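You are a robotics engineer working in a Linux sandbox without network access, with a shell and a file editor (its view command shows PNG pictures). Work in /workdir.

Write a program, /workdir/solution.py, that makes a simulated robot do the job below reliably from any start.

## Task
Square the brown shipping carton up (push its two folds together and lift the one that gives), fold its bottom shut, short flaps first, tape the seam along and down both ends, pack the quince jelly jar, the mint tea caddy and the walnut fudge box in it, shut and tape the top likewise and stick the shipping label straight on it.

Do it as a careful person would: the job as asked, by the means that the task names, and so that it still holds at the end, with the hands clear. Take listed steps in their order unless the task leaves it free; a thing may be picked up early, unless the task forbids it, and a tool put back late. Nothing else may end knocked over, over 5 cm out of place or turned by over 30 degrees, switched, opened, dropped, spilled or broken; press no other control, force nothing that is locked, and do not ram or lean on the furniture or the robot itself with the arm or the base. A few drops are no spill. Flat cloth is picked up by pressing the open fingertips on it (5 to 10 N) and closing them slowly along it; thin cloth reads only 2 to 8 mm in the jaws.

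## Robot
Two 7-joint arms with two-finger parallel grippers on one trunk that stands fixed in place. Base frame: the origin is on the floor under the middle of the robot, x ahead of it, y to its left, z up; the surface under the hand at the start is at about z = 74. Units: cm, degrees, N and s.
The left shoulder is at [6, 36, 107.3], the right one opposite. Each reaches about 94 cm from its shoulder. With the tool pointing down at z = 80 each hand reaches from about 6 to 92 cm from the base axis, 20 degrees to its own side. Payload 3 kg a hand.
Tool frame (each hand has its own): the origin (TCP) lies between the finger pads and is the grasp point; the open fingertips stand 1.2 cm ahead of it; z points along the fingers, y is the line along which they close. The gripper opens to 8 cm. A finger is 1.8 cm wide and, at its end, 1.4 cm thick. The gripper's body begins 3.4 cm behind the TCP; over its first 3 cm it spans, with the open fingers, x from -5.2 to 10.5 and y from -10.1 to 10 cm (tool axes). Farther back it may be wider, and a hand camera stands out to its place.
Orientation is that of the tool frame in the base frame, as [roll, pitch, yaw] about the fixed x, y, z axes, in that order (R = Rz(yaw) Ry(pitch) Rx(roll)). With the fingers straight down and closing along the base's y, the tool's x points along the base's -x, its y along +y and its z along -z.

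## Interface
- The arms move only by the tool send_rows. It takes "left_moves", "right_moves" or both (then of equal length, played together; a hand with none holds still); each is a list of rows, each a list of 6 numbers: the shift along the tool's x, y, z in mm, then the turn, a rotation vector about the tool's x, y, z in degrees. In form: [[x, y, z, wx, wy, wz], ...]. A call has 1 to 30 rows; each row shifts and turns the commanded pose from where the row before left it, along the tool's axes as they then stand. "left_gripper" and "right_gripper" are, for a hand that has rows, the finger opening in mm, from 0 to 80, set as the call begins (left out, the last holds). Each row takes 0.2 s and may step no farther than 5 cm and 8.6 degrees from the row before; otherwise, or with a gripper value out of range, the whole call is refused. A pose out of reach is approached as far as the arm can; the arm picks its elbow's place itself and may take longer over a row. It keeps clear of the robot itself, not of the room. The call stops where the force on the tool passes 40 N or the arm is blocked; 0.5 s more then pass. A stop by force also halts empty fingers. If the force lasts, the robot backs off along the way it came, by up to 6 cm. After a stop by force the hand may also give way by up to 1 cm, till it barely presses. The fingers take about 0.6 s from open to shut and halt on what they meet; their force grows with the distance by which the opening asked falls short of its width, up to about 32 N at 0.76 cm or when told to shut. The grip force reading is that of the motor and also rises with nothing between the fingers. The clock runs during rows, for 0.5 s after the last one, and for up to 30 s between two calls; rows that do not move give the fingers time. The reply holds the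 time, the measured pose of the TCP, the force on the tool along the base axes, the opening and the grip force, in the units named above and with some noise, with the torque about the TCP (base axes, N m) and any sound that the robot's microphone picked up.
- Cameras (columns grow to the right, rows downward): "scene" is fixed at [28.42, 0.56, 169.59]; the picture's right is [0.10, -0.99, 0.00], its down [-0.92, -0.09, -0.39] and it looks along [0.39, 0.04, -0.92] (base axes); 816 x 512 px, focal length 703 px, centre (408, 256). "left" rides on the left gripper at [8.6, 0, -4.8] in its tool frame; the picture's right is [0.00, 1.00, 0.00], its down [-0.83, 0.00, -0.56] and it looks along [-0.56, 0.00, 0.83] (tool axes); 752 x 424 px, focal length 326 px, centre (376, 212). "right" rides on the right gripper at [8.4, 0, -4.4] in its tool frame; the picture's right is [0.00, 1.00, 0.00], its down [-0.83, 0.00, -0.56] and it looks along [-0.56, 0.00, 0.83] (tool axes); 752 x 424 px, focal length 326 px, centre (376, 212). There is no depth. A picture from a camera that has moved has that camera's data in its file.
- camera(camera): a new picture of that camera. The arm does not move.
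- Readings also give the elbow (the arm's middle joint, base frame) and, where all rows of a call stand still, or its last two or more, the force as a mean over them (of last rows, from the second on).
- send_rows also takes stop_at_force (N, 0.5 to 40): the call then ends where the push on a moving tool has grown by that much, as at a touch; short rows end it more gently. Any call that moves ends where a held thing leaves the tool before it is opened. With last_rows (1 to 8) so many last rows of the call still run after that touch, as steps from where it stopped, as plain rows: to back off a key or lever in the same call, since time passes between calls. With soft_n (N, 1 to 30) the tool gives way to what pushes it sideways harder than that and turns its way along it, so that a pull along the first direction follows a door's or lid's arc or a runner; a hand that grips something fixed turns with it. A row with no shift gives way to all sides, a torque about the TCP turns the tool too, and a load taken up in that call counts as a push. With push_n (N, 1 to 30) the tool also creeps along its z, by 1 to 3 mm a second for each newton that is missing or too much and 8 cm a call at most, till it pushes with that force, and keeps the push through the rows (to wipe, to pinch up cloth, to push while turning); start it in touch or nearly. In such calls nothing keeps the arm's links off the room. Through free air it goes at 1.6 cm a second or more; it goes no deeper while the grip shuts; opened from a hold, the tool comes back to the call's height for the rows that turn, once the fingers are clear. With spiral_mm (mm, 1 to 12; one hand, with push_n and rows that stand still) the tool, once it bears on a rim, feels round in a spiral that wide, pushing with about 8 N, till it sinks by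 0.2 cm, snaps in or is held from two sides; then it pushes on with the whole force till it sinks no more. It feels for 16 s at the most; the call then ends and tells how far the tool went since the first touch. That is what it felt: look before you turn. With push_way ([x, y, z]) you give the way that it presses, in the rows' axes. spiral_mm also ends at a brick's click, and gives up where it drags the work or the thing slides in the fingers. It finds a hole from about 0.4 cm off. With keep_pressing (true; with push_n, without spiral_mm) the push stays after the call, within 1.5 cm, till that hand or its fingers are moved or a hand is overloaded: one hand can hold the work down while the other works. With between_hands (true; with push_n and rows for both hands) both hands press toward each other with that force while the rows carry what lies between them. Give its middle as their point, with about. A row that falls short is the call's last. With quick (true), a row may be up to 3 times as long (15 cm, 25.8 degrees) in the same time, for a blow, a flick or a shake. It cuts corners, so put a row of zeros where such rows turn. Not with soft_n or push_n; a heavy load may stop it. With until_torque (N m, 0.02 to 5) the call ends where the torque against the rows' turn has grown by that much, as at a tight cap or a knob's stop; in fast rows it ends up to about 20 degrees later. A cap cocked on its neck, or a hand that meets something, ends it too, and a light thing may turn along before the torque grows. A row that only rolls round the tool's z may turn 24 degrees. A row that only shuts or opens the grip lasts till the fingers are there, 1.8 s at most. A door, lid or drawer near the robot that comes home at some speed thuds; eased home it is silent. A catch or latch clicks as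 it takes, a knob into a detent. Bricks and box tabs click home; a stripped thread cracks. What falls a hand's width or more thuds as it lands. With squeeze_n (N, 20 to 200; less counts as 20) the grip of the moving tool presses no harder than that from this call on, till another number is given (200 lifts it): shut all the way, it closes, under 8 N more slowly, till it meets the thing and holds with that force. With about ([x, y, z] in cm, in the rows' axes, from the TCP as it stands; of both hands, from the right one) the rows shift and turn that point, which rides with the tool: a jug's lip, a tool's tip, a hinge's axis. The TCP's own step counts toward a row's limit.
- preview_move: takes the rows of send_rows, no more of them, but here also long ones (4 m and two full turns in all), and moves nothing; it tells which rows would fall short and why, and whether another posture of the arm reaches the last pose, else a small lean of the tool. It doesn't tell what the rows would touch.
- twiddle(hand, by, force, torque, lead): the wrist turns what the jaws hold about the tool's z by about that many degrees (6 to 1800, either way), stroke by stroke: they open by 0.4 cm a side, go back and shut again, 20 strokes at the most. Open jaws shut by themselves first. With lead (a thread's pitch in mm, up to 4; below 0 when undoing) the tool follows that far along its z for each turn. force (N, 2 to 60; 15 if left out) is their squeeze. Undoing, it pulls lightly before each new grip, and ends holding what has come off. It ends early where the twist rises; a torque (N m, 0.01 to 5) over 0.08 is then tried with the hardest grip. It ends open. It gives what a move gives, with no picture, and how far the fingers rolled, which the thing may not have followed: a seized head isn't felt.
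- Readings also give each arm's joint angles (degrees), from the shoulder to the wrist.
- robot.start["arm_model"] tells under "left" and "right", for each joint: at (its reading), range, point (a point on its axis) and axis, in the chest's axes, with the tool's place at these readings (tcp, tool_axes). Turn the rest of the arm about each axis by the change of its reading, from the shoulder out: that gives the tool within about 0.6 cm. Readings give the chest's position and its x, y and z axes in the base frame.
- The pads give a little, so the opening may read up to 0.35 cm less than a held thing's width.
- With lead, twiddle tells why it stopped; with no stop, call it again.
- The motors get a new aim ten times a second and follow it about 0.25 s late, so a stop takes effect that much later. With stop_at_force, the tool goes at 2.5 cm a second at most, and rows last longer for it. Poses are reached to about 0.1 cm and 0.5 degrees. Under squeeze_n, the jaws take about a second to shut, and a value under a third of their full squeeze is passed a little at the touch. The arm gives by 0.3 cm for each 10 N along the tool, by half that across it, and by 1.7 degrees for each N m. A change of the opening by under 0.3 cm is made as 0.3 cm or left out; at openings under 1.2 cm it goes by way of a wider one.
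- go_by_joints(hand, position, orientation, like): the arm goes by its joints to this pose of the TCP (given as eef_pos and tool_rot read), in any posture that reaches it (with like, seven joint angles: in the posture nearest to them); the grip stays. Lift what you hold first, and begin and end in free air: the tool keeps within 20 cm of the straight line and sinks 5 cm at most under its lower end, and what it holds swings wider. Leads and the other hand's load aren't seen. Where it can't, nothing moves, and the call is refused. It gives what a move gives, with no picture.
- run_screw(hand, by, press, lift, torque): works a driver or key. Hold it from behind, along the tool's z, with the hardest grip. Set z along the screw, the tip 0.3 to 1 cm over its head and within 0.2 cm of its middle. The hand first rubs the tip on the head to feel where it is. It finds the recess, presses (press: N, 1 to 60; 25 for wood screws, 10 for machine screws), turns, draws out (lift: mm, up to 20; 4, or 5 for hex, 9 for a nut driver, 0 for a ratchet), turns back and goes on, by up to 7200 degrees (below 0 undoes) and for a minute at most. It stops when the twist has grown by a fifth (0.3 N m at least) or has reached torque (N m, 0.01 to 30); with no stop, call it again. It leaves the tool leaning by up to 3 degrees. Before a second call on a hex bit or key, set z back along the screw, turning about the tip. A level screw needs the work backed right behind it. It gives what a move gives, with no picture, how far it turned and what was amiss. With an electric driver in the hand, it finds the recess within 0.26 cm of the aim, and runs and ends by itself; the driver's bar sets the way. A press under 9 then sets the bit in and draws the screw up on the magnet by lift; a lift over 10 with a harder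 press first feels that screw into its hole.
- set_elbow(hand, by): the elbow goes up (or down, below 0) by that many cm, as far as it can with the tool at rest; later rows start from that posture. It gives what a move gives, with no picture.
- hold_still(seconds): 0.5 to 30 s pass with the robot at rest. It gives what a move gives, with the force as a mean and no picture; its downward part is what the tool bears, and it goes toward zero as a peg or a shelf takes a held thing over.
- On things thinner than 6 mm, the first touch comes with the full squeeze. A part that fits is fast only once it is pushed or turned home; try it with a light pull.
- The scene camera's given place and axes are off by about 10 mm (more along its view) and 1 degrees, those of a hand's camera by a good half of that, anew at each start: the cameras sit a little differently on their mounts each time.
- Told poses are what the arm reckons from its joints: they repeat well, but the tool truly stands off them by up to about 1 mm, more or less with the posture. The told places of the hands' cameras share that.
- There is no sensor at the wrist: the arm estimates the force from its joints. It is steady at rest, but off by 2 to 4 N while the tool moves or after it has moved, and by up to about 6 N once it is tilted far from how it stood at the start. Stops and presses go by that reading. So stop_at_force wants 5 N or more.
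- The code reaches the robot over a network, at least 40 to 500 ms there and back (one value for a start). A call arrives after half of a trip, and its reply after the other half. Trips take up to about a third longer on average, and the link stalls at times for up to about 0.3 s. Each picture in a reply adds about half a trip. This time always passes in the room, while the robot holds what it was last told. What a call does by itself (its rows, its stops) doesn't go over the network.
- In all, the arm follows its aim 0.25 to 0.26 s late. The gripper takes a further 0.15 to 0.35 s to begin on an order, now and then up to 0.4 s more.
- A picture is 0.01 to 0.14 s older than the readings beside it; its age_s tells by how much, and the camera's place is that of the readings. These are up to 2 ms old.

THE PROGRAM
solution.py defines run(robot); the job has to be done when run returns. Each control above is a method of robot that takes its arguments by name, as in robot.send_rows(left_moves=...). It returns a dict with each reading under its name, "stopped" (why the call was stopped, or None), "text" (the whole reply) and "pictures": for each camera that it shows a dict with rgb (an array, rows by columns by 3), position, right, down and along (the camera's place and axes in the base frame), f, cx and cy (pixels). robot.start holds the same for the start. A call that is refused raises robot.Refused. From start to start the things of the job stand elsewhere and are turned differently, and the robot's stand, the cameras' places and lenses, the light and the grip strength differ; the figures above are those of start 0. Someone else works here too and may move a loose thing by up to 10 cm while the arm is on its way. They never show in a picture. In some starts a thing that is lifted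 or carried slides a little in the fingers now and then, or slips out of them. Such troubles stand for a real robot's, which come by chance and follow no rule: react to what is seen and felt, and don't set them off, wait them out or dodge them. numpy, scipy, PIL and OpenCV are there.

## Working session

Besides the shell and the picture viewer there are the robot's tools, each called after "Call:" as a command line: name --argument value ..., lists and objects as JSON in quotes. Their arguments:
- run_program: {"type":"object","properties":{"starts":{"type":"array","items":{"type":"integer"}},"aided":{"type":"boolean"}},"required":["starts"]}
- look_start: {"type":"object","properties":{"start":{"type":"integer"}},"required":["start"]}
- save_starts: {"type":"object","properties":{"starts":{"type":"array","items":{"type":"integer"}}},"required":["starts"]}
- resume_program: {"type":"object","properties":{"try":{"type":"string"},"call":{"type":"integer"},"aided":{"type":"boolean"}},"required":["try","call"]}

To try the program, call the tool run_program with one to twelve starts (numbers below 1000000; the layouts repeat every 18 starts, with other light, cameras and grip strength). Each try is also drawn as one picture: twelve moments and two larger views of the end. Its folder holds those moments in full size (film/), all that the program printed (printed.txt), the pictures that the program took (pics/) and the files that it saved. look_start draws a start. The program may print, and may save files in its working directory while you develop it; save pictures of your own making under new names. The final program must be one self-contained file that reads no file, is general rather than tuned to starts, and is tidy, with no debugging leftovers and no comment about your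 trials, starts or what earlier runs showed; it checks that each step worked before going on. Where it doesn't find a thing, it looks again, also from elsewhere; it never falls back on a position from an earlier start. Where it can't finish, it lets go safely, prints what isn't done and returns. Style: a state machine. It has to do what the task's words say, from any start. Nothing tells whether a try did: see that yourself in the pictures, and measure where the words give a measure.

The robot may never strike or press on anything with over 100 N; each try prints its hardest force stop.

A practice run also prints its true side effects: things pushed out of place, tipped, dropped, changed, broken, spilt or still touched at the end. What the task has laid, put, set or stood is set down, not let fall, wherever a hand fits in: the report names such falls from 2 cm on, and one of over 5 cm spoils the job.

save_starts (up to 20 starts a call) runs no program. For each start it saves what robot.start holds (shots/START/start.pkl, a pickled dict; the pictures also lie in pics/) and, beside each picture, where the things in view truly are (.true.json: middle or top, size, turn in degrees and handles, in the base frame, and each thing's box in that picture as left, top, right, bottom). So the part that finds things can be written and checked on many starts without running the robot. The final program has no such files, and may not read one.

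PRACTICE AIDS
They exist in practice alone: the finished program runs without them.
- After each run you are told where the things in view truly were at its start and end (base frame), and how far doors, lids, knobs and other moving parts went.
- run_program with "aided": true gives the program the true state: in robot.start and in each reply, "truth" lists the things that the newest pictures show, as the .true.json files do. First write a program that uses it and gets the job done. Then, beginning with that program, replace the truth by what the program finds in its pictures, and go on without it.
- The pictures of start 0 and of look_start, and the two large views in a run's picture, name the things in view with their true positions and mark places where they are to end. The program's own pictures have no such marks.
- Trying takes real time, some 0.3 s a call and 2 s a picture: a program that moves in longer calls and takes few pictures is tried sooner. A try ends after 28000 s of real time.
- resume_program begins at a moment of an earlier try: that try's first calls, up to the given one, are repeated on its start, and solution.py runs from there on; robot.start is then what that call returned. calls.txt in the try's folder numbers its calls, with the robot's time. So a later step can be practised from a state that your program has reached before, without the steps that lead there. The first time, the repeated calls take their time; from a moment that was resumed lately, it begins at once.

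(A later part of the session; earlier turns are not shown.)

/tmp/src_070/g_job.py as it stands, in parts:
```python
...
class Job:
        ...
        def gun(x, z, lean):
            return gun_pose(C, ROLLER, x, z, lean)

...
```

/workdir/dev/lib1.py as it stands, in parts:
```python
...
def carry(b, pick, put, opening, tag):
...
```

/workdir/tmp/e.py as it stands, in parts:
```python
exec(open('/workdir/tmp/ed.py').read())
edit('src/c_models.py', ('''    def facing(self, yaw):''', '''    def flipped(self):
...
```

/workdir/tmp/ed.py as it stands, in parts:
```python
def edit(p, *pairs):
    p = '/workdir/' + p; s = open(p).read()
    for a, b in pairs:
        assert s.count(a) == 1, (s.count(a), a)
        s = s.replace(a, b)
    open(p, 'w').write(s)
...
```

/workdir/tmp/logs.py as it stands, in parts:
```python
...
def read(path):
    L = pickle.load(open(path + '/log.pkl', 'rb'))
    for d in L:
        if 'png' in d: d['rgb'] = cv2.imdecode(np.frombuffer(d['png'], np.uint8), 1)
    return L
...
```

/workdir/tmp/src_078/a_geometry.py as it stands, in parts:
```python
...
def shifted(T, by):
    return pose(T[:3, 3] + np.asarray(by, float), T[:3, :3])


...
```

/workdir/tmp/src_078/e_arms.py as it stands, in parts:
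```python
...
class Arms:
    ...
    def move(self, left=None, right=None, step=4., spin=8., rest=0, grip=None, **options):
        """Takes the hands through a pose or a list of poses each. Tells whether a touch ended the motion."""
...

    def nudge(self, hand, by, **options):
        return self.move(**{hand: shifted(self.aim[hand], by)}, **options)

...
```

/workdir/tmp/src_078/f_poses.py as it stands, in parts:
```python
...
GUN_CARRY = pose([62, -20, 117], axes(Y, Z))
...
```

```bash
cd /workdir; sed -n 1,330p src/g_job.py
```

```text
# ---------------------------------------------------------------- the job

STEPS = ['squaring the carton', 'shutting the bottom', 'taping the bottom', 'packing the gifts', 'shutting the top',
         'taping the top', 'sticking the label on']
VISITS = 7


class Job:
    """The state machine. A state looks, acts on what is still to do, and names the state to follow."""

    def __init__(self, robot):
        self.arms = Arms(robot)
        self.mounts = both(lambda side: np.eye(4))
        self.things, self.views = {}, []
        self.carton = self.edge = self.site = self.heading = None
        self.held = self.gun_place = self.gift_place = None
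        self.packed, self.done = [], set()
        self.visit, self.sag, self.ends_taped = 0, 0., False

    @property
    def end(self):
        return 'top' if 'taping the bottom' in self.done else 'bottom'

    # ------------------------------------------------------------ looking

    def look(self, **poses):
        twisted = [hand for hand in poses if self.arms.twisted(hand)]
        if twisted:
            self.arms.park(*twisted)
        with contextlib.suppress(OutOfReach):
            self.arms.move(**poses, spin=7, rest=1, grip=80)
        self.arms.aim.update({hand: self.arms.at(hand) for hand in poses})
        return [self.snap(hand) for hand in poses]

    def snap(self, hand):
        return View(hand, self.arms.picture(hand), self.mounts[hand])

    def see_carton(self, *hands):
        """Brings the carton's model up to date, from other places too if one look does not do."""
        centre, self.views = self.carton.T[:3, 3], []
        for offset in LOOKS:
            eyes = both(lambda side: np.maximum(centre + offset * [1, side, 1], [0, -99, 113]))
            self.views += self.look(**{hand: sight(eyes[hand], centre) for hand in hands or HANDS})
            found = find_carton(self.views, self.carton)
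            if found:
                break
        else:
            found = find_lost_carton(self.views, self.carton)
        if not found:
            raise Setback('the carton is not where it can be seen')
        self.carton = found
        return found

    def see_thing(self, name, hand, hover):
        """Finds a thing from the pose that hover gives for it, and follows it if it has been moved."""
        for attempt in range(4):
            guess = self.things[name]
            views = self.look(**{hand: hover(guess)})
            found = find_thing(name, views, guess)
            for offset in LOOKS:
                if found is None:
                    views += self.look(**{hand: sight(guess[:3, 3] + offset * [1, .4 * HANDS[hand], 1.2], guess[:3, 3])})
                    found = find_thing(name, views, guess, 6 + 6 * len(views), 90)
            if found is None:
                break
            on_board = clearance([lifted(found, TABLE)[:3, 3]], {board: self.things[board] for board in BOARDS}) < 0
            found = self.things[name] = lifted(found, TABLE if on_board or name == 'label' else TABLE - BOARD)
            if np.max(np.divide(apart(found, guess), (1, 8))) < 1:
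                if len(views) > 1:
                    self.look(**{hand: hover(found)})
                return found
        raise Setback(f'the {name} is not where it can be seen')

    def survey(self):
        self.arms.park(*HANDS)
        views = []
        for eye, target, (heading,) in (np.split(view, (3, 6)) for view in SURVEY):
            eye = eye + self.visit * np.array([1.5, -1, -1])
            views += self.look(**both(lambda side: sight(eye * [1, side, 1], target * [1, side, 1], heading * side)))
        self.mounts, matches = calibrate(views)
        if matches < 150:
            raise Setback('the pictures show too little to calibrate the cameras')
        for view in views:
            view.T = view.told @ self.mounts[view.hand]
        self.edge, self.carton, self.things = find_all(views)
        missing = [name for name, found in {'table': self.edge, 'carton': self.carton, **self.things}.items() if found is None]
        if missing:
            raise Setback('not seen: ' + ', '.join(missing))
        self.site = np.array([max(59.5, self.edge + 12.5), self.carton.place[1]])
        self.heading = np.interp(self.site[0], (62, 68), (0, -20))
        return 'lay_out'

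    # ------------------------------------------------------------ squaring and turning the carton

    def lay_out(self):
        """Slides the flat carton to where the hands have room at its folds."""
        carton = self.see_carton()
        if carton.skew > 45:
            return 'stand_up'
        F = level([*carton.place, TABLE], carton.yaw)
        slide, room = best_slide(F, self.things, self.edge)
        if room - fold_room(F, self.things).min() < max(.15, room / 6) * (1 + self.visit / 2):
            return 'square'
        arms, hand = self.arms, 'left' if carton.place[1] > 0 else 'right'
        press = F @ pose([0, -1, 3.6], DOWN)
        arms.park(other_hand(hand))
        arms.move(**{hand: shifted(press, 12 * Z)})
        arms.move(**{hand: press}, step=2)
        if not arms.nudge(hand, -2.4 * Z, step=.4, stop_at_force=6):
            raise Setback('the fingers did not meet the flat carton')
        arms.nudge(hand, -.6 * Z)
        arms.nudge(hand, slide + .4 * unit(slide), step=.7)
        arms.nudge(hand, 16 * Z, step=3)
        self.carton.place += slide[:2]
        return 'lay_out'

    def square(self):
        """Pushes the folds together, lifts the one that gives and bends the walls past square, so that they stay."""
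        arms, F = self.arms, level([*self.carton.place, TABLE], self.carton.yaw)
        gaps = dict(zip(HANDS.values(), np.clip(fold_room(F, self.things) / 2, .3, .7)))
        arms.move(**both(lambda side: beside_fold(F, side, gaps[side], 17)), grip=FOLD_OPENING)
        arms.move(**both(lambda side: beside_fold(F, side, gaps[side], 4)), step=1.5)
        if arms.move(**both(lambda side: beside_fold(F, side, gaps[side])), step=.4, stop_at_force=12):
            raise Setback('a finger came down on something')
        if not arms.move(**both(lambda side: beside_fold(F, side, -2.1)), step=.2, stop_at_force=6):
            raise Setback('the fingers did not meet the folds')
        high, low = (local(F, arms.aim[hand][:3, 3])[1] for hand in HANDS)
        for angles, step in (((2, 3, 5, 7, 10), .25), ((16, 24, 35, 45, 52), .6), ((57, 62, 67, 72, 76, 80, 83, 87), .5)):
            arms.move(left=[rising_fold_pose(F, high, a) for a in angles],
                      right=[resting_fold_pose(F, low, a) for a in angles], step=step, spin=3)
        inward = X * max(0, max(59.5, self.edge + 6) - F[0, 3])
        arms.move(**{hand: shifted(arms.aim[hand], inward) for hand in HANDS}, step=.7)
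        F = shifted(F, inward)
        arms.nudge('right', F[:3, :3] @ [0, -3, 2], step=1)
        arms.nudge('right', F[:3, :3] @ [0, -2, 26], step=3)
        arms.park('right')
        arms.move(left=[rising_fold_pose(F, high, a) for a in sweep(87, 135)], step=.7)
        arms.wait(11)
        arms.move(left=[shifted(rising_fold_pose(F, high, a), [0, .2, .3]) for a in sweep(125, 87)], step=.8)
        arms.nudge('left', F[:3, :3] @ [0, 2, 1], step=.5)
        arms.nudge('left', F[:3, :3] @ [0, 3, 9], step=2)
        self.carton = self.carton.changed(place=apply(F, [0, low + 11.5 + drift(87), 0])[:2], skew=90.)
        return 'check_square'

    def check_square(self):
        skew = self.see_carton().skew
        if skew < 45:
            return 'lay_out'
        if abs(skew - 90) > 14:
            raise Setback('the walls do not stay square')
        return 'stand_up'

    def stand_up(self):
        """Pinches a long flap of the lying carton and swings the end that faces the robot to the top."""
        carton = self.carton if self.visit == 0 and self.end == 'bottom' else self.see_carton()
        if not carton.lying:
            return 'fold_short_flaps' if self.end == 'bottom' else 'tip_over' if carton.taped[0] else 'spread_flaps'
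        arms, goal = self.arms, carton.changed(place=self.site.copy(), yaw=90 + self.heading, lying=False)
        grip = pose([8.4, WIDTH + .15, 11.5], turn(Y, 45) @ DOWN)
        back = carton.T @ grip @ pose(-9 * Z)
        arms.park('right')
        arms.move(left=[lifted(back, 110), back], spin=6, grip=55)
        arms.move(left=carton.T @ grip, step=1)
        self.pinch('left')
        way = [carton.grounded(blend(carton.T, goal.T, max(0, k - 2) / 22), min(2.5, .5 + k / 2)) for k in range(25)]
        self.carton = goal
        arms.move(left=[T @ grip for T in way])
        arms.move(left=goal.T @ grip, step=.3)
        arms.grip('left', 30)
        arms.move(left=goal.T @ grip @ pose(-7 * Z), step=1.5)
        arms.move(left=lifted(arms.aim['left'], 112))
        self.done.add('squaring the carton')
        return 'fold_short_flaps' if self.end == 'bottom' else 'spread_flaps'

    def pinch(self, hand):
        if not .1 < self.arms.grip(hand, 0, squeeze_n=200) < 1:
            raise Setback('the fingers missed the flap')

    def stands_at(self, yaw, leeway=1):
        off, turned = np.linalg.norm(self.carton.place - self.site), abs(wrap(self.carton.yaw - self.heading - yaw, 180))
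        return not self.carton.lying and off < 2.5 * leeway and turned < 8 * leeway

    def swing(self, yaw):
        """Pinches a long flap and slides the standing carton to the work site, turned to this yaw."""
        goal = self.carton.changed(place=self.site.copy(), yaw=self.heading + yaw)
        yaws = [90 + wrap(carton.yaw - 90) for carton in (self.carton, goal)]
        hand = 'left' if np.mean(yaws) - self.heading < 100 else 'right'
        grip = pose([0, WIDTH + .15, LONG_HINGE + 6], turn(Z, 180 * (min(yaws) > 81)) @ DOWN)
        self.arms.park(other_hand(hand))
        self.arms.move(**{hand: shifted(self.carton.T @ grip, 7 * Z)}, grip=55)
        self.arms.move(**{hand: self.carton.T @ grip}, step=1.5)
        self.pinch(hand)
        way = [blend(self.carton.T, goal.T, k / 12) @ grip for k in range(1, 13)]
        self.carton = goal
        self.arms.move(**{hand: way}, step=.8, spin=4)
        self.arms.grip(hand, 30)
        self.arms.nudge(hand, 9 * Z, step=2)

    def clamp(self, way):
        """Takes the carton between both hands and leads it through these poses."""
        arms = self.arms
        arms.move(**both(lambda side: shifted(clamp_pose(way[0], side, 11), 9 * Z)), spin=6, grip=50)
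        arms.move(**both(lambda side: clamp_pose(way[0], side, 9.5)), step=1.5)
        arms.move(**both(lambda side: clamp_pose(way[0], side, 7.6)), step=.2)
        arms.move(**both(lambda side: [clamp_pose(T, side, 7.6) for T in way[1:-1]]))
        arms.move(**both(lambda side: clamp_pose(way[-1], side, 7.6)), step=.2)
        arms.move(**both(lambda side: clamp_pose(way[-1], side, 11)), step=.5)
        arms.move(**both(lambda side: shifted(clamp_pose(way[-1], side, 14), 12 * Z)))
        arms.park(*HANDS)

    def slide_back(self):
        """Brings the shut carton back to the work site."""
        goal = self.carton.changed(place=self.site.copy(), yaw=self.heading)
        self.clamp([blend(self.carton.T, goal.T, k / 20) for k in range(21)])
        self.carton = goal
        return 'fold_long_flaps'

    def tip_over(self):
        """Lays the carton on an end, its open side toward the robot."""
        carton = self.carton.facing(0)
        self.carton = carton.flipped().changed(place=np.array([max(62, self.edge + 8), self.site[1]]), yaw=0, lying=True)
        C, E = carton.T, self.carton.T @ pose([0, 0, 0], turn(Y, 180))
        self.clamp([C] + [carton.grounded(blend(C, E, k / 18), min(1.2, .5 + .3 * k)) for k in range(19)] + [E])
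        return 'stand_up'

    # ------------------------------------------------------------ flaps

    def bend(self, place, first, last, lift=9):
        """Comes down beside flaps at the first angles, holds them at the last so that the creases set, and leaves."""
        def path(shares):
            return {hand: [place(side, first[hand] + share * (last[hand] - first[hand])) for share in shares]
                    for hand, side in HANDS.items() if hand in first}

        self.arms.move(**{hand: shifted(T, lift * Z) for hand, (T,) in path([0]).items()}, grip=80)
        self.arms.move(**path([0]), step=2)
        self.arms.move(**path(np.linspace(0, 1, 13)[1:]), step=.45, spin=3)
        self.arms.wait(11)
        self.arms.move(**path(np.linspace(1, .5, 6)[1:]), step=.55, spin=3)
        self.arms.move(**{hand: lifted(self.arms.aim[hand], self.carton.T[2, 3] + 19) for hand in first}, step=2)

    def fold_short_flaps(self):
        self.see_carton()
        if self.carton.lying:
            return 'stand_up'
        if self.end == 'bottom':
            self.carton = self.carton.facing(self.heading + 60)
        flaps, tall = self.carton.flaps[0], 'caddy' in self.packed
        todo = [hand for hand, angle, least in zip(HANDS, flaps[::2], (45 if tall else 84, 84)) if angle < least]
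        if not todo:
            return 'fold_long_flaps'
        if not self.stands_at(90):
            self.swing(90)
            return 'fold_short_flaps'
        C, last = self.carton.T, dict(left=103 if tall else 158, right=160 if tall else 158)
        first = {hand: min(0, angle) - 20 for hand, angle in zip(HANDS, flaps[::2]) if hand in todo}
        self.bend(lambda side, angle: short_flap_pose(C, side, angle), first, last)
        flaps[::2] = [.57 * last[hand] for hand in HANDS]
        return 'fold_short_flaps'

    def fold_long_flaps(self):
        if self.visit:
            self.see_carton()
        yaw = 180 if 'caddy' in self.packed else 0
        if min(self.carton.flaps[0, 1::2]) > 34:
            self.done.add('shutting the ' + self.end)
            self.carton = self.carton.facing(self.heading)
            return 'take_gun' if self.stands_at(0, 1.5) else 'slide_back'
        if not self.stands_at(yaw) and max(abs(self.carton.flaps[0, 1::2])) < 15:
            self.swing(yaw)
            return 'fold_long_flaps'
        carton = self.carton.facing(self.heading)
        if carton.flaps[0, 2] < 80:
            self.trap_near_flap(carton.T)
        else:
            self.bend(lambda side, angle: long_flap_pose(carton.T, side, angle), both(lambda side: -20), both(lambda side: 99), 8)
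        self.carton.flaps[0, 1::2] = 57
        return 'fold_long_flaps'

    def trap_near_flap(self, C):
        """Folds the long flaps while the near short flap, which would spring up in their way, is held down."""
        arms = self.arms

        def fold(side, angle):
            return long_flap_pose(C, side, angle, x=4 * (side < 0))

        start = dict(left=short_flap_pose(C, -1, 45, y=2.5), right=fold(-1, -20))
        arms.move(**{hand: shifted(T, 9 * Z) for hand, T in start.items()}, grip=80)
        arms.move(**start, step=1.5)
        arms.move(left=[short_flap_pose(C, -1, a, y=2.5) for a in sweep(55, 97)], step=.4)
        arms.move(right=[fold(-1, a) for a in sweep(-10, 55)], step=.4)
        arms.nudge('left', 13 * Z, step=1.5)
        arms.move(left=shifted(fold(1, -20), 8 * Z))
        arms.move(left=fold(1, -20), step=1.5)
        arms.move(left=[fold(1, a) for a in sweep(-10, 55)], step=.4)
        arms.move(**both(lambda side: [fold(side, a) for a in sweep(65, 99)]), step=.4)
        arms.wait(11)
        arms.move(**both(lambda side: [fold(side, a) for a in sweep(85, 35)]), step=.55)
        arms.move(**both(lambda side: shifted(fold(side, 35), 9 * Z)), step=2)

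    def spread_flaps(self):
        """Bends the long flaps outward, to let the hand into the carton."""
        if self.see_carton().lying:
            return 'stand_up'
        self.carton = self.carton.facing(self.heading + 45)
        flaps = self.carton.flaps[0]
        if max(flaps[1::2]) < -55:
            return 'pick_gift'
        if not self.stands_at(0) and max(abs(flaps[1::2])) < 15:
            self.swing(0)
            return 'spread_flaps'
        C = self.carton.T
        self.bend(lambda side, angle: spreading_pose(C, side, angle), both(lambda side: 20), both(lambda side: -125), 7)
        flaps[1::2] = -75
        return 'spread_flaps'

    def raise_flaps(self):
        """Brings the long flaps upright again."""
        if self.visit:
            self.see_carton()
        arms, C, flaps = self.arms, self.carton.T, self.carton.flaps[0]
        angles = {side: flaps[2 - side] for side in HANDS.values()}
        if min(angles.values()) > -12:
            return 'fold_short_flaps'
        arms.move(**both(lambda side: shifted(raising_pose(C, side, angles[side], 1.8), 7 * Z)), grip=80)
        arms.move(**both(lambda side: raising_pose(C, side, angles[side], 1.8)), step=1.5)
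        arms.move(**both(lambda side: [raising_pose(C, side, a) for a in np.linspace(angles[side], -3, 8)]), step=.5, spin=3)
        arms.move(**both(lambda side: long_flap_pose(C, side, 15 + 5 * self.visit, lean=20)), step=.5, spin=3)
        arms.wait(10)
```

```bash
cd /workdir; sed -n 330,630p src/g_job.py; cat dev/truth.py dev/trace.py dev/shadow.py; cat tmp/ed.py; ls dev runs | tail -80
```

```text
        arms.wait(10)
        arms.move(**both(lambda side: long_flap_pose(C, side, -20)), step=.5)
        arms.move(**both(lambda side: shifted(long_flap_pose(C, side, -20), 9 * Z)))
        flaps[1::2] = -2
        return 'raise_flaps'

    # ------------------------------------------------------------ tape

    def take_gun(self):
        arms, self.ends_taped = self.arms, False
        arms.park('left')
        grip = self.see_thing('gun', 'right', lambda T: shifted(T @ GUN_GRIP, 16 * Z)) @ GUN_GRIP
        arms.move(right=shifted(grip, 7 * Z), step=2, grip=50)
        if arms.move(right=grip, step=.5, stop_at_force=12):
            raise Setback('the fingers came down on the gun')
        if not 1.8 < arms.grip('right', 0, squeeze_n=200) < 2.7:
            raise Setback('the fingers missed the handle')
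        if self.gun_place is None or apart(grip, self.gun_place)[0] > 2.5:
            self.gun_place = grip @ pose(X)
        self.held = 'gun'
        arms.move(right=[shifted(grip, z * Z) for z in (1, 3.5, 7.5, 14)])
        return 'align_gun'

    def align_gun(self):
        """Measures how the gun sits in the fingers. If its nose has sagged, the other hand pushes it back."""
        arms, depth = self.arms, GUN_GRIP[2, 3] - BOARD
        arms.move(right=GUN_CARRY, spin=7, rest=2)
        for pushes in range(4):
            sag = find_sag(self.snap('right'), arms.at('right'))
            if pushes == 3 or sag is not None and sag < 2.5:
                break
            if pushes and sag is not None:
                depth -= PROD * sin(min(sag, 6))
            arms.move(left=prod_pose(12), spin=7, grip=10)
            arms.move(left=prod_pose(depth), step=.3, rest=2, stop_at_force=18)
            arms.move(left=prod_pose(12), step=2)
        if pushes:
            arms.park('left')
        if sag is None or abs(sag) > 5:
            raise Setback('the gun does not sit straight in the fingers')
        self.sag = sag
        return 'tape'

    def tape(self):
        """Runs one strip up the far end, along the seam and down the near end. Tape that takes hold is heard to rip."""
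        arms = self.arms
        self.see_carton('left')
        if not self.stands_at(0, 2):
            return 'return_gun'
        C = self.carton.T
        gun = functools.partial(gun_pose, C, self.sag)
        arms.move(left=seam_hold_pose(C, -8, 16, 35), grip=80)
        arms.move(left=seam_hold_pose(C, -8, 7, 35), step=.6)
        arms.move(left=seam_hold_pose(C, -8, 6.2, 35), step=.3, rest=2, grip=40)
        arms.move(left=seam_hold_pose(C, -8, 4.5, 35), step=.3)
        idle = self.tape_far_end(gun)
        arms.sounds.clear()
        arms.move(left=seam_hold_pose(C, -8, 4.7, 35), step=.3)
        arms.stroke('right', -10.4 * C[:3, 0], -Z, 12.5, idle)
        arms.nudge('left', 4 * Z - 2 * C[:3, 0], step=.6)
        arms.park('left')
        arms.stroke('right', -10.7 * C[:3, 0], -Z, 12.5, idle)
        self.carton.flaps[0], self.carton.taped[0] = 90, True
        self.ends_taped = self.tape_near_end(gun)
        return 'return_gun'

    def tape_far_end(self, gun):
        """Rolls the tape up the far end and onto the top. Returns the hand's force reading out of touch.

        A weak grip gives before the roller presses hard enough. Where the tape does not take, it is dabbed on.
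        """
        arms = self.arms
        arms.sounds.clear()
        for x in (11.7, 11.2, 10.7):
            arms.move(right=gun(14.5, 9, -10))
            arms.move(right=gun(14.5, 1.05, -10), step=1.5)
            for stretches, z in enumerate((1.05, 2.9, 4.7), 1):
                arms.move(right=gun(x, z, -10), step=.3, rest=2)
                for step in (1, 2):
                    if arms.rips() < stretches:
                        arms.move(right=gun(13.2, z, -10), step=.5)
                        arms.move(right=gun(x - .5, z, -10), step=step, rest=2)
            arms.move(right=[gun(12.9, 5.2, -10), gun(12.7, 7.6, -10), gun(10.4, 7.6, -6)], step=.35, spin=1, rest=2)
            if arms.rips() >= 3:
                idle = arms.force('right')
                arms.move(right=gun(10.4, 4.5, -6), step=.2, stop_at_force=6)
                if arms.rips() >= 3:
                    return idle
        raise Setback('the tape did not take hold on the far end')

    def tape_near_end(self, gun):
        """Rolls the tape down the near end and tears it off. Tells whether it took hold there in one piece."""
        arms, C, before = self.arms, self.carton.T, len(self.arms.sounds)
        arms.nudge('right', 1.2 * Z, step=.4)
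        arms.move(right=[gun(-11.2, 6.8, 15), gun(-11.7, 7.1, 32), gun(-12, 7.4, 46), gun(-12.4, 7.3, 60)], step=.6, spin=4)
        arms.move(left=seam_hold_pose(C, 4.7, 13, 6), grip=60)
        arms.move(left=seam_hold_pose(C, 4.7, 6, 6), step=1)
        arms.move(left=seam_hold_pose(C, 4.7, 4.6, 6), step=.3)
        arms.move(right=gun(-14, 6, 65), step=.6, spin=4)
        for force in (8, 11, 14):
            arms.move(right=gun(-13.6, 4.4, 75), step=.6, spin=4, rest=3)
            idle = arms.force('right')
            arms.stroke('right', 0 * Z, C[:3, 0], force, idle, lead_in=9)
            arms.stroke('right', -2.9 * Z, C[:3, 0], force, idle, step=.25, lead_in=0)
            arms.nudge('right', -2 * C[:3, 0], step=.6)
            if len(arms.sounds) > before:
                break
        arms.nudge('left', 9 * Z, step=2)
        arms.park('left')
        arms.move(right=[gun(-15, 8, 60), gun(-12, 14, 20)], spin=5)
        return arms.sounds[:before + 1] == ['rip'] * (before + 1)

    def return_gun(self):
        arms, place = self.arms, self.gun_place
        try:
            arms.move(right=GUN_CARRY)
        except OutOfReach:
            arms.jump('right', GUN_CARRY, GUN_JOINTS)
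        arms.move(right=shifted(place, 14 * Z))
        arms.move(right=shifted(place, 4 * Z), step=2)
        arms.move(right=shifted(place, -.6 * Z), step=.3, stop_at_force=9)
        arms.grip('right', 45)
        self.held, self.things['gun'] = None, place @ np.linalg.inv(GUN_GRIP)
        arms.nudge('right', 14 * Z, step=2)
        arms.park('right')
        return 'check_tape'

    def check_tape(self):
        carton = self.see_carton()
        carton.taped[0] = carton.taped[0] and is_taped(self.views, carton)
        if not (carton.taped[0] and self.ends_taped):
            return 'fold_long_flaps'
        bottom = self.end == 'bottom'
        self.done.add('taping the ' + self.end)
        return 'tip_over' if bottom else 'take_label'

    # ------------------------------------------------------------ gifts

    def pick_gift(self):
        waiting = [name for name in GIFTS if name not in self.packed]
        if not waiting:
            self.done.add('packing the gifts')
            return 'raise_flaps'
        arms, name = self.arms, waiting[0]
        berth = BERTHS[name]
        hold = pose(np.add(berth.grip, BOARD * Z), gift_tool(name))

        def grip_of(T):
            return level(T[:3, 3], wrap(yaw_of(T if name == 'fudge' else self.things['gift board']), 180)) @ hold

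        grip = grip_of(self.see_thing(name, 'left', lambda T: shifted(grip_of(T), 10 * Z)))
        arms.move(left=shifted(grip, 4.5 * Z), step=2, grip=10 * berth.width + 16)
        if arms.move(left=grip, step=.5, stop_at_force=10):
            raise Setback(f'the fingers came down on the {name}')
        if abs(arms.grip('left', 0, squeeze_n=20) - berth.width) > .6:
            raise Setback(f'the fingers missed the {name}')
        self.held, self.gift_place = name, grip
        arms.move(left=lifted(grip, TABLE + 19.5 + berth.grip[2]), step=2)
        return 'put_gift'

    def put_gift(self):
        arms, name = self.arms, self.held
        above, *way = packing_poses(self.see_carton('right').T, name)
        arms.park('right')
        arms.move(left=above, step=2, spin=5)
        arms.move(left=way, step=.5, stop_at_force=12)
        if arms.at('left')[2, 3] > way[-1][2, 3] + 2:
            arms.move(left=lifted(arms.aim['left'], above[2, 3]), step=1.5)
            raise Setback(f'the {name} met something on its way down')
        arms.grip('left', 10 * arms.width('left') + 9)
        self.held = None
        arms.move(left=way[-2::-1] + [above], step=1)
        return 'check_gift'

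    def check_gift(self):
        """Looks down into the carton for the gift that is due."""
        name, C = list(GIFTS)[len(self.packed)], self.carton.T
        berth = C @ pose([*np.subtract(BERTHS[name].way[-1], BERTHS[name].grip)[:2], 1.5 * CARD - LID - BOARD])
        views = []
        for above in [packing_poses(C, name)[0]] + [C @ pose([x, y, 22], DOWN) for x, y in ((4, -2), (1, 3))]:
            views += self.look(left=above)
            if find_thing(name, views, berth, 2.5, 20, shaded=True) is not None:
                self.packed.append(name)
                break
        return 'pick_gift'

    # ------------------------------------------------------------ label

    def take_label(self):
        """Pinches the end of the label that stands out from the feeder and peels it off."""
        arms = self.arms
        arms.park('left')
        end = pose([-LABEL[0], 0, LABEL[2]])
        L = self.see_thing('label', 'right', lambda T: T @ end @ pose(14 * Z, DOWN)) @ end
        arms.jump('right', label_pose(L, -3, 14, 52), LABEL_JOINTS)
        arms.move(right=label_pose(L, -2.5, 5, 52), step=1.5, grip=26)
        if arms.move(right=[label_pose(L, x, 0, 52) for x in (-2, 1.5)], step=.5, stop_at_force=12):
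            raise Setback('the fingers ran into the label feeder')
        arms.move(right=label_pose(L, 1.6, 1, 52), step=.25, rest=4, grip=0, squeeze_n=200)
        self.held = 'label'
        arms.move(right=[label_pose(L, x, z, 52) for x, z in ((3, 4), (5, 8))], step=.5)
        arms.move(right=label_pose(L, 4, 14, 52), step=1)
        return 'stick_label'

    def stick_label(self):
        """Lets the label's free end touch down on the right long flap and lays the rest down behind it."""
        arms = self.arms
        F = self.see_carton('left').T @ pose([0, -3.7, LID])
        arms.move(right=label_pose(F, -2.4, 12, 62), step=1.5)
        arms.move(right=[label_pose(F, *at) for at in ((-2.4, 6.5, 62), (-2.6, 5.2, 62), (-3.2, 3.8, 60), (-3.6, 2.6, 54), (-3.8, 2, 48))],
                  step=.4, spin=2)
        arms.grip('right', 12)
        self.held = None
        arms.move(right=[label_pose(F, x, z, 48) for x, z in ((-8, 2), (-10, 5))], step=.3)
        arms.move(right=label_pose(F, -10, 18, 48))
        arms.jump('right', PARK['right'], EASY_JOINTS['right'])
        return 'smooth_label'

    def smooth_label(self):
        arms = self.arms
        carton = self.see_carton()
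        label = find_stuck_label(self.views, carton)
        if label is None:
            return 'take_label'
        arms.park('left')
        spots = [label @ pose([x, 0, TIP], DOWN) for x in np.linspace(4.7, -4.7, 7)]
        arms.move(right=shifted(spots[0], 6 * Z), grip=30)
        arms.move(right=shifted(spots[0], Z), step=1)
        if not arms.nudge('right', -2 * Z, step=.2, stop_at_force=6):
            raise Setback('the fingers did not meet the label')
        touch = arms.aim['right'][2, 3]
        arms.move(right=[lifted(T, touch + z) for T in spots for z in (.9, -.3, -.3, .9)], step=.4)
        arms.nudge('right', 16 * Z, step=3)
        return 'check_label'

    def check_label(self):
        carton = self.see_carton()
        label = find_stuck_label(self.views, carton)
        if label is not None and abs(wrap(yaw_of(label) - carton.yaw, 180)) < 8:
            self.done.add('sticking the label on')
        return None

    # ------------------------------------------------------------ setbacks

    def recover(self, state):
        """Brings the hands up out of the work and names the state to go on with."""
        arms = self.arms
        arms.wait(1)
        carrier = None if self.held is None else 'left' if self.held in GIFTS else 'right'
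        if self.held in ('gun', *GIFTS) and arms.width(carrier) < 1.5:
            state, self.held, carrier = 'check_tape' if self.held == 'gun' else 'pick_gift', None, None
        arms.settle()
        for hand in HANDS:
            if hand != carrier:
                arms.grip(hand, max(30, 10 * arms.width(hand) + 6))
            T = arms.aim[hand] @ pose(-1.5 * Z * (hand != carrier))
            with contextlib.suppress(OutOfReach):
                arms.move(**{hand: [T, lifted(T, max(T[2, 3], 110))]}, step=1.5)
        arms.park(*(hand for hand in HANDS if hand != carrier))
        return {'square': 'check_square', 'align_gun': 'return_gun', 'tape': 'return_gun', 'slide_back': 'fold_long_flaps',
                'tip_over': 'stand_up'}.get(state, state)

    def let_go(self):
        """Puts back what a hand still holds and clears the work."""
        if self.held == 'gun':
            self.return_gun()
        elif self.held in GIFTS:
            self.arms.move(left=lifted(self.gift_place, self.arms.aim['left'][2, 3]), step=2)
            self.arms.move(left=self.gift_place, step=.5, stop_at_force=10)
            self.arms.grip('left', 75)
            self.arms.nudge('left', 15 * Z, step=2)
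        self.arms.park(*HANDS)


def run(robot):
    job, state, visits, trouble = Job(robot), 'survey', collections.Counter(), None
    while state:
        stage = state, job.end, len(job.packed)
        job.visit = visits[stage]
        visits[stage] += 1
        if job.visit == VISITS:
            break
        try:
            state = getattr(job, state)()
        except Setback as setback:
            trouble = setback
            for attempt in range(3):
                with contextlib.suppress(Setback):
                    state = job.recover(state)
                    break
    with contextlib.suppress(Setback):
        job.let_go()
    undone = [step for step in STEPS if step not in job.done]
    print(f'Not done: {", ".join(undone)}. Last trouble: {trouble}.' if undone else 'The carton is packed, taped and labelled.')


# ---- dev: truth -> models
CN = 'brown shipping carton'
TN = {'jar': 'quince jelly jar', 'caddy': 'mint tea caddy', 'fudge': 'walnut fudge box', 'gun': 'red tape gun', 'label': 'shipping label',
      'mailing board': 'mailing board', 'gift board': 'gift board'}
def merged(views):
    return {t['name']: t for v in views for t in v.truth or []}
def true_thing(name, T):
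    t = T.get(TN[name])
    if not t: return None
    return level([*t['centre'][:2], TABLE], wrap(t['yaw'] + {'gun': 0, 'label': 90, 'mailing board': 90}.get(name, -90)))
def true_K(T):
    g = lambda n: T.get((CN + ' ' + n).strip())
    al = [180 - g(n)['now'] if n[0] == 'b' else g(n)['now'] for n in ('left wall', 'right wall', 'back wall') if g(n)]
    al = float(np.mean(al)) if al else 90.
    d = np.array([-cos(al), sin(al), 0]); n = np.array([sin(al), cos(al), 0])
    W = {'front': -7.5 * d - .175 * Y, 'back': 7.5 * d + .175 * Y, 'left': 11 * X + .175 * n, 'right': -11 * X - .175 * n}
    P, Q, F = [], [], {}
    for w, p in W.items():
        t = g('' if w == 'front' else w + ' wall')
        if t: P.append(p); Q.append(t['centre'])
        for e, s in (('top', 1), ('bottom', -1)):
            t = g(f'{w} {e} flap')
            if t: P.append(p + Z * s * (5.1 if w in ('front', 'back') else 4.7)); Q.append(t['pivot']); F[w, s] = t['now']
    if len(P) < 3: return None
    P, Q = np.array(P), np.array(Q, float)
    R = Rotation.align_vectors(Q - Q.mean(0), P - P.mean(0))[0].as_matrix()
    return pose(Q.mean(0) - R @ P.mean(0), R), al, F
def true_carton(T, guess):
    k = true_K(T)
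    if k is None: return None
    K, al, F = k; best = None
    for sx, sy in itertools.product((1, -1), repeat=2):
        sz = sx * sy; R = K[:3, :3] * [sx, sy, sz]; skew = al if sx * sy < 0 else 180 - al
        for lying in (False, True):
            M = R @ turn(Z, skew - 90) @ turn(Y, 90) if lying else R
            if M[2, 2] < cos(9): continue
            c = guess.changed(place=K[:2, 3].copy(), yaw=yaw_of(M), lying=lying, skew=skew)
            for e, s in enumerate((sz, -sz)):
                for i, w in enumerate((('left', 'right')[sx < 0], ('back', 'front')[sy < 0], ('right', 'left')[sx < 0], ('front', 'back')[sy < 0])):
                    if (w, s) in F: c.flaps[e, i] = F[w, s]
            c.top_first = sz > 0; c.height = K[2, 3]
            cost = abs(wrap(c.yaw - guess.yaw))
            if best is None or cost < best[0]: best = cost, c
def true_roller(T, tool):
    g = T.get(TN['gun'])
    if not g: return None
    c, h = local(tool, g['centre']), local(tool, g['handles'][0])
    return ROLLER + [c[0] + 3.1, 0, c[2] + (c[2] - h[2]) * 14.6 / 9.4]
def show(c):
    if c is None: return 'None'
    return '%s %.1f,%.1f y%.1f s%.0f %s/%s' % ('LY' if c.lying else 'ST', *c.place, c.yaw, c.skew, *(','.join('%.0f' % a for a in f) for f in c.flaps))


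# ---- dev: logging
import pickle, sys, time
LOG = dict(pictures=[], finds=[]); TRACE = open('trace.txt', 'w'); JOB = []
def note(*a): print(*a, file=TRACE, flush=True)
def fmt(v, n=1): return ','.join(f'%.{n}f' % x for x in v)
_call, _snap, _init = Arms.call, Job.snap, Job.__init__
NCALL = [0]
def call(self, control, **a):
    n = len(self.sounds); NCALL[0] += 1
    try: s = _call(self, control, **a)
    except Setback as e:
        note('   REFUSED', control, e); raise
    r = self.reading; f = sys._getframe(1)
    while f.f_back and not isinstance(f.f_locals.get('self'), Job): f = f.f_back
    hands = [h for h in HANDS if h + '_moves' in a or a.get('hand') == h] or HANDS
    note(' #%d %.0fs %s:%d' % (NCALL[0], r['t'], f.f_code.co_name, f.f_lineno), 'JUMP' * (control == 'go_by_joints'), *[f"{h[0].upper()} {fmt(r[h + '_eef_pos'])} F{fmt(r[h + '_ft_force'], 0)} w{r[h + '_grip_width']:.2f}/{r[h + '_gripper_force']:.0f} q{fmt(r[h + '_joint angles'], 0)} e{r[h + '_elbow'][1]:.0f}" for h in hands],
         *self.sounds[n:], 'STOP ' + s[:150] if s else '', *[l[:140] for l in r['text'].split('\n') if 'reach' in l or 'short' in l])
    return s
def snap(self, hand):
    r = self.arms.robot.camera(camera=hand); p = r['pictures'][hand]; NCALL[0] += 1
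    v = View(hand, p, self.mounts[hand]); v.truth = r.get('truth'); v.tool = self.arms.at(hand); v.index = len(LOG['pictures'])
    LOG['pictures'].append(dict({k: x for k, x in p.items() if k != 'rgb'}, hand=hand, truth=v.truth, tool=v.tool, width=self.arms.width(hand), state=STATE[0], call=NCALL[0],
                                other=self.arms.at('left' if hand == 'right' else 'right')))
    return v
def init(self, robot):
    _init(self, robot); JOB[:] = [self]
Arms.call, Job.snap, Job.__init__ = call, snap, init
STATE = ['']
def dump():
    j = JOB[0]; LOG['mounts'] = j.mounts
    pickle.dump(LOG, open('log.pkl', 'wb'))
def plain(x): return copy.deepcopy(vars(x)) if isinstance(x, Carton) else x
SAVES = {}
def traced(name):
    f = getattr(Job, name)
    def g(self, *a):
        if name != 'recover':
            STATE[0] = name
            SAVES[NCALL[0]] = name, copy.deepcopy({k: plain(v) for k, v in vars(self).items() if k not in ('arms', 'views')})
            LOG['saves'] = SAVES
        note('==', name, self.visit, 'after call', NCALL[0])
        try: return f(self, *a)
        except Setback as e:
            note('!! SETBACK', name, str(e)[:200]); print('!', name, '#%d' % NCALL[0], str(e)[:90]); raise
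        finally: dump()
    setattr(Job, name, g)
for _n in STATES_DEV: traced(_n)
def peek(job):
    T = {}
    for cam in ('left', 'right', 'scene'):
        T.update({t['name']: t for t in job.arms.robot.camera(camera=cam).get('truth') or []}); NCALL[0] += 1
    return show(true_carton(T, job.carton)) + ' FL' + fmt(job.arms.force('left'), 0) + ' FR' + fmt(job.arms.force('right'), 0)


# ---- dev: real vision, logged beside the truth if there is any
_fc, _ft, _it = find_carton, find_thing, is_taped
LAST, _bo = [0], borne_out
def borne_out(m, views):
    s = _bo(m, views); LAST[0] = s, merit(m, views, 2)[1][0]
    return s
def logged(kind, views, guess, out, text):
    LOG['finds'].append(dict(kind=kind, views=[v.index for v in views], guess=plain(guess), out=plain(out), state=STATE[0])); note('   >', kind, text)
    return out
def find_carton(views, guess, *a):
    t0 = time.time(); c = _fc(views, guess, *a); M = merged(views); text = show(c) + (' sh%.2f' % borne_out(c, views) if c else '') + ' t%.0f' % (time.time() - t0)
    t = M and true_carton(M, c or guess)
    if t:
        text += '  TRUE ' + show(t)
        if c is None or np.linalg.norm(c.place - t.place) > .4 or abs(wrap(c.yaw - t.yaw)) > 1.5 or abs(c.flaps[0] - t.flaps[0])[1::2].max() > 8: print('? carton', STATE[0], '#%d' % NCALL[0], text)
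        inside = [f"{n} {fmt(local(t.T, M[TN[n]]['centre']))} t{M[TN[n]].get('tilt')}" for n in GIFTS if TN[n] in M and np.linalg.norm(M[TN[n]]['centre'][:2] - t.place) < 14]
        if inside and STATE[0] == 'fold_long_flaps': note('   > gifts', *inside)
    elif c is None: print('? carton None', STATE[0], '#%d' % NCALL[0])
    return logged('carton', views, guess, c, text)
def find_thing(name, views, guess, *a, **k):
    T = _ft(name, views, guess, *a, **k); U = true_thing(name, merged(views))
    text = ('None' if T is None else '%s y%.1f' % (fmt(T[:3, 3]), yaw_of(T))) + ' sh%.2f col%.2f' % LAST[0]
    if U is not None: text += '  TRUE %s y%.1f t%s' % (fmt(U[:2, 3]), yaw_of(U), merged(views)[TN[name]].get('tilt'))
    if T is None or U is not None and np.linalg.norm(T[:2, 3] - U[:2, 3]) > .5: print('?', name, STATE[0], '#%d' % NCALL[0], text)
    if STATE[0] == 'check_label' and T is not None: c = JOB[0].carton; print('label', fmt(local(c.T, T[:3, 3])[:2]), '%.1f' % wrap(yaw_of(T) - c.yaw, 180))
    return logged(name, views, guess, T, text)
def is_taped(views, carton):
    r = _it(views, carton)
    if not r: print('? tape')
    return logged('tape', views, carton, r, r)
_tape, _fs = Job.tape, find_sag
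def find_sag(view, tool):
    s = _fs(view, tool); r = true_roller(merged([view]), tool); note('   > sag', s, r is not None and fmt(r))
    if s is None or abs(s) > 2.5: print('sag', s and round(s, 1), '#%d' % NCALL[0])
    return s
def roller_note(job):
    if job.arms.robot.start.get('truth'):
        v = job.snap('right'); r = true_roller(merged([v]), v.tool); note('   > roller', r is not None and fmt(r), 'sag %.1f' % job.sag)
        if r is None or abs(r - ROLLER - (17 * sin(job.sag) + .2) * Z).max() > .65: print('? roller', '#%d' % NCALL[0], r)
def tape(self):
    roller_note(self); r = _tape(self); roller_note(self)
    return r
Job.tape = tape
def edit(p, *pairs):
    p = '/workdir/' + p; s = open(p).read()
    for a, b in pairs:
        assert s.count(a) == 1, (s.count(a), a)
        s = s.replace(a, b)
    open(p, 'w').write(s)
def between(p, a, b, new):
    p = '/workdir/' + p; s = open(p).read(); i = s.index(a); j = s.index(b, i)
    open(p, 'w').write(s[:i] + new + s[j:])
066_start8
067_start0
067_start2
067_start6
067_start9
068_start2
069_start19
069_start21
069_start22
069_start23
069_start25
069_start26
069_start28
069_start32
069_start33
069_start35
070_start20
070_start24
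070_start27
070_start29
070_start30
070_start31
070_start34
070_start36
071_start30
072_start37
072_start38
072_start39
072_start40
072_start42
072_start43
072_start47
072_start48
072_start49
072_start52
073_start38
074_start48
075_start48
076_start48
077_start48
078_start53
078_start54
078_start55
078_start56
078_start57
078_start58
078_start59
078_start60
078_start61
078_start62
078_start63
078_start64
079_start60
080_start65
080_start66
080_start67
080_start68
080_start69
080_start70
080_start71
080_start72
080_start73
080_start74
080_start75
080_start76
086_start1006
086_start1007
086_start1010
086_start1013
086_start1023
086_start1042
086_start1044
086_start1045
086_start1048
086_start1051
086_start1057
086_start71
087_start38
088_start38
089_start38
```

```bash
cd /workdir; cp -r src tmp/src_089; cat > tmp/e1.py <<'EOF'
exec(open('/workdir/tmp/ed.py').read())
edit('src/e_arms.py', ('''    def nudge(self, hand, by, **options):''', '''    def carry(self, **options):
        """Moves gently enough for a heavy thing to stay in the fingers."""
        return self.move(step=1.1, spin=3, **options)

    def nudge(self, hand, by, **options):'''))
edit('src/g_job.py',
 ('''        arms.move(right=[shifted(grip, z * Z) for z in (1, 3.5, 7.5, 14)])''', '''        arms.carry(right=[shifted(grip, z * Z) for z in (.3, 1, 14)])'''),
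 ('''        arms.move(right=GUN_CARRY, spin=7, rest=2)''', '''        arms.carry(right=GUN_CARRY, rest=2)'''),
 ('''            arms.move(right=gun(14.5, 9, -10))
            arms.move(right=gun(14.5, 1.05, -10), step=1.5)
''', '''            arms.carry(right=[gun(14.5, 9, -10), gun(14.5, 1.05, -10)])
'''),
 ('''        arms.move(right=[gun(-15, 8, 60), gun(-12, 14, 20)], spin=5)''', '''        arms.carry(right=[gun(-15, 8, 60), gun(-12, 14, 20)])'''),
 ('''            arms.move(right=GUN_CARRY)
''', '''            arms.carry(right=GUN_CARRY)
'''),
 ('''        arms.move(right=shifted(place, 14 * Z))
        arms.move(right=shifted(place, 4 * Z), step=2)
''', '''        arms.carry(right=[shifted(place, 14 * Z), shifted(place, 3 * Z)])
'''))
EOF
python3 tmp/e1.py; grep -n "stick_label" -A14 runs/086_start71/trace.txt | cut -c1-220 | head -60; grep -n "== stick_label" -A10 runs/086_start1010/trace.txt | cut -c1-220 | head -40
```

```text
390:== stick_label 0 after call 359
391- #360 999s look:953  L 61.1,24.6,108.9 F1,1,0 w8.00/0 q21,1,-10,116,4,62,-52 e34 
392-   > carton ST 69.9,9.5 y-20.2 s92 90,90,90,90/90,90,90,90 sh0.94 t0  TRUE ST 69.6,9.3 y-19.9 s92 92,90,90,90/90,90,90,90
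393: #362 1004s stick_label:1458  R 65.3,7.2,97.3 F-3,1,-3 w0.03/40 q25,36,26,97,-92,64,31 e-23 
394: #363 1009s stick_label:1459  R 64.8,7.4,90.0 F-4,3,-2 w0.03/40 q26,42,24,96,-95,63,37 e-21 STOP stopped in row 22 (right hand): the force on the tool passed its limit at 40 N (the readings are from after the stop); 
395:!! SETBACK stick_label stopped in row 22 (right hand): the force on the tool passed its limit at 40 N (the readings are from after the stop); the commanded pose is now the measured one
396-== recover 0 after call 363
397- #364 1011s recover:1497  L 61.1,24.6,109.0 F1,2,-0 w8.00/0 q21,1,-10,116,4,62,-52 e34 R 64.8,7.4,90.0 F-4,3,-2 w0.03/40 q26,42,24,96,-95,63,37 e-21 
398- #365 1013s recover:1504  L 61.1,24.6,109.0 F1,1,-0 w8.00/0 q21,1,-10,116,4,62,-52 e34 
399- #366 1014s recover:1507  L 61.1,24.8,110.5 F4,0,-1 w8.00/0 q20,-0,-10,114,3,64,-51 e34 
400- #367 1017s recover:1507  R 64.8,7.5,110.0 F-3,1,-3 w0.03/40 q23,25,28,95,-81,64,18 e-25 
401- #368 1020s recover:1508  L 52.0,34.0,113.0 F2,2,-1 w8.00/0 q12,-18,-9,129,-3,69,5 e38 
402:== stick_label 1 after call 368
403- #369 1023s look:953  L 61.2,24.9,109.0 F0,2,-1 w8.00/0 q20,0,-9,116,4,61,-52 e34 
404-   > carton ST 69.9,9.6 y-20.3 s92 90,90,90,90/90,90,90,90 sh0.93 t0  TRUE ST 69.7,9.3 y-19.9 s92 92,90,90,90/90,90,90,90
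405: #371 1026s stick_label:1458  R 65.4,7.5,97.2 F-5,2,-1 w0.03/40 q26,36,25,96,-92,64,31 e-22 
406: #372 1032s stick_label:1459  R 64.2,7.8,87.3 F-2,2,0 w0.03/40 q23,44,26,94,-86,57,30 e-22 
407: #373 1035s stick_label:1461  R 64.2,7.8,87.4 F-2,2,-3 w1.22/0 q23,44,26,94,-86,57,30 e-22 
408: #374 1041s stick_label:1463  R 58.4,10.0,90.3 F-3,2,-2 w1.22/0 q24,38,30,100,-83,61,32 e-22 
409: #375 1042s stick_label:1464  R 58.4,10.0,103.4 F-3,3,-2 w1.22/0 q21,26,34,100,-72,64,20 e-24 
410: #376 1045s stick_label:1465 JUMP R 52.0,-34.0,113.0 F0,2,1 w1.22/0 q1,-18,2,129,0,68,2 e-36 
411-== smooth_label 0 after call 376
412- #377 1048s look:953  L 61.3,25.0,109.0 F2,1,-0 w8.00/0 q19,1,-9,116,4,61,-52 e34 R 61.4,-5.8,109.0 F1,1,1 w8.00/0 q16,12,14,101,-0,64,-31 e-30 
413-   > carton ST 69.9,9.4 y-20.3 s91 90,90,90,90/90,90,90,90 sh0.91 t1  TRUE ST 69.6,9.3 y-20.1 s92 92,90,90,90/90,90,90,90
414-   > label 68.8,6.1,75.9 y-21.2 sh0.83 col0.97  TRUE 68.7,6.3 y-21.0 t0
415- #380 1052s smooth_label:1474  L 52.0,34.0,113.1 F2,2,-1 w8.00/0 q12,-17,-8,128,-2,69,4 e38 
416- #381 1055s smooth_label:1476  R 73.2,4.4,91.7 F-2,2,2 w2.95/0 q32,56,-1,54,1,70,52 e-20 
417- #382 1057s smooth_label:1477  R 73.2,4.4,86.8 F-2,2,2 w2.95/0 q32,59,-1,56,1,65,52 e-20 
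418- #383 1059s smooth_label:1478  R 73.2,4.4,85.7 F-0,1,2 w2.95/0 q32,60,-1,56,1,64,52 e-20 STOP stopped in row 9 (right hand): the force on the tool changed by as much as was asked; the commanded pose now lies on the r
419- #384 1066s smooth_label:1481  R 70.2,5.5,85.8 F1,2,0 w2.95/0 q34,54,-1,67,1,59,54 e-19 
420- #385 1073s smooth_label:1481  R 65.8,7.2,85.8 F-0,2,0 w2.95/0 q36,48,-1,78,1,54,57 e-19 
421- #386 1077s smooth_label:1481  R 64.4,7.8,86.6 F-1,1,0 w2.95/0 q37,46,-1,81,1,53,58 e-19 
422- #387 1079s smooth_label:1482  R 64.3,7.7,102.7 F-2,0,-1 w2.95/0 q37,36,-1,74,0,70,58 e-21 
423-== check_label 0 after call 387
424- #388 1082s look:953  L 61.2,24.7,109.0 F2,3,-0 w8.00/0 q19,1,-8,116,4,61,-51 e34 R 61.2,-6.1,108.9 F-2,2,1 w7.97/0 q20,11,8,102,1,63,-33 e-30 
389:== stick_label 0 after call 358
390- #359 1024s look:953  L 55.7,9.8,108.9 F-0,1,-0 w8.01/0 q16,0,11,117,2,60,-35 e32 
391-   > carton ST 64.5,-5.6 y-6.5 s91 90,90,90,90/90,90,90,90 sh0.91 t0  TRUE ST 64.4,-5.6 y-6.5 s92 90,90,90,90/90,90,90,90
392- #361 1030s stick_label:1458  R 60.6,-8.9,97.2 F2,-1,4 w0.03/34 q10,12,21,129,-114,39,46 e-31 
393- #362 1035s stick_label:1459  R 60.2,-8.8,90.0 F3,-0,3 w0.03/34 q11,20,21,128,-122,44,54 e-30 STOP stopped in row 21 (right hand): the force on the tool passed its limit at 40 N (the readings are from after the stop)
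394-!! SETBACK stick_label stopped in row 21 (right hand): the force on the tool passed its limit at 40 N (the readings are from after the stop); the commanded pose is now the measured one
395-== recover 0 after call 362
396- #363 1037s recover:1497  L 55.7,9.8,108.9 F-0,0,-1 w8.01/0 q16,0,11,117,2,60,-35 e32 R 60.2,-8.8,90.0 F2,-0,3 w0.03/34 q11,20,21,128,-122,44,54 e-30 
397- #364 1039s recover:1504  L 55.7,9.8,108.9 F-0,0,-1 w8.01/0 q16,0,11,117,2,60,-35 e32 
398- #365 1040s recover:1507  L 55.7,9.9,110.4 F0,-0,-2 w8.01/0 q16,-1,11,115,3,62,-35 e32 
399- #366 1044s recover:1507  R 60.2,-8.9,110.1 F3,0,3 w0.03/34 q9,-3,20,129,-92,30,23 e-32 
--
401:== stick_label 1 after call 367
402- #368 1049s look:953  L 55.8,9.7,109.0 F0,-1,-0 w8.01/0 q16,0,11,116,2,60,-34 e32 
403-   > carton ST 64.5,-5.6 y-6.6 s92 90,90,90,90/90,90,90,90 sh0.95 t0  TRUE ST 64.5,-5.6 y-6.5 s92 90,90,90,90/90,90,90,90
404- #370 1053s stick_label:1458  R 60.6,-8.9,97.2 F1,-0,3 w0.03/34 q10,12,21,129,-114,39,46 e-31 
405- #371 1059s stick_label:1459  R 59.4,-8.7,87.5 F5,0,2 w0.03/35 q9,23,20,126,-110,33,43 e-30 
406- #372 1062s stick_label:1461  R 59.4,-8.7,87.5 F2,0,2 w1.23/0 q9,23,20,126,-110,33,43 e-30 
407- #373 1068s stick_label:1463  R 53.2,-8.1,90.5 F1,-1,1 w1.23/0 q11,12,23,136,-105,33,43 e-30 
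408- #374 1070s stick_label:1464  R 53.2,-8.1,103.6 F1,1,3 w1.23/0 q10,-6,22,139,-77,27,15 e-32 
409- #375 1072s stick_label:1465 JUMP R 52.0,-34.0,113.0 F-0,-1,1 w1.23/0 q3,-18,-0,129,0,68,2 e-36 
410-== smooth_label 0 after call 375
411- #376 1075s look:953  L 55.8,9.8,109.0 F1,-2,-0 w8.01/0 q16,0,11,116,2,60,-34 e32 R 55.8,-20.9,108.9 F0,-2,0 w7.98/0 q14,-7,2,124,3,60,-46 e-35 
```

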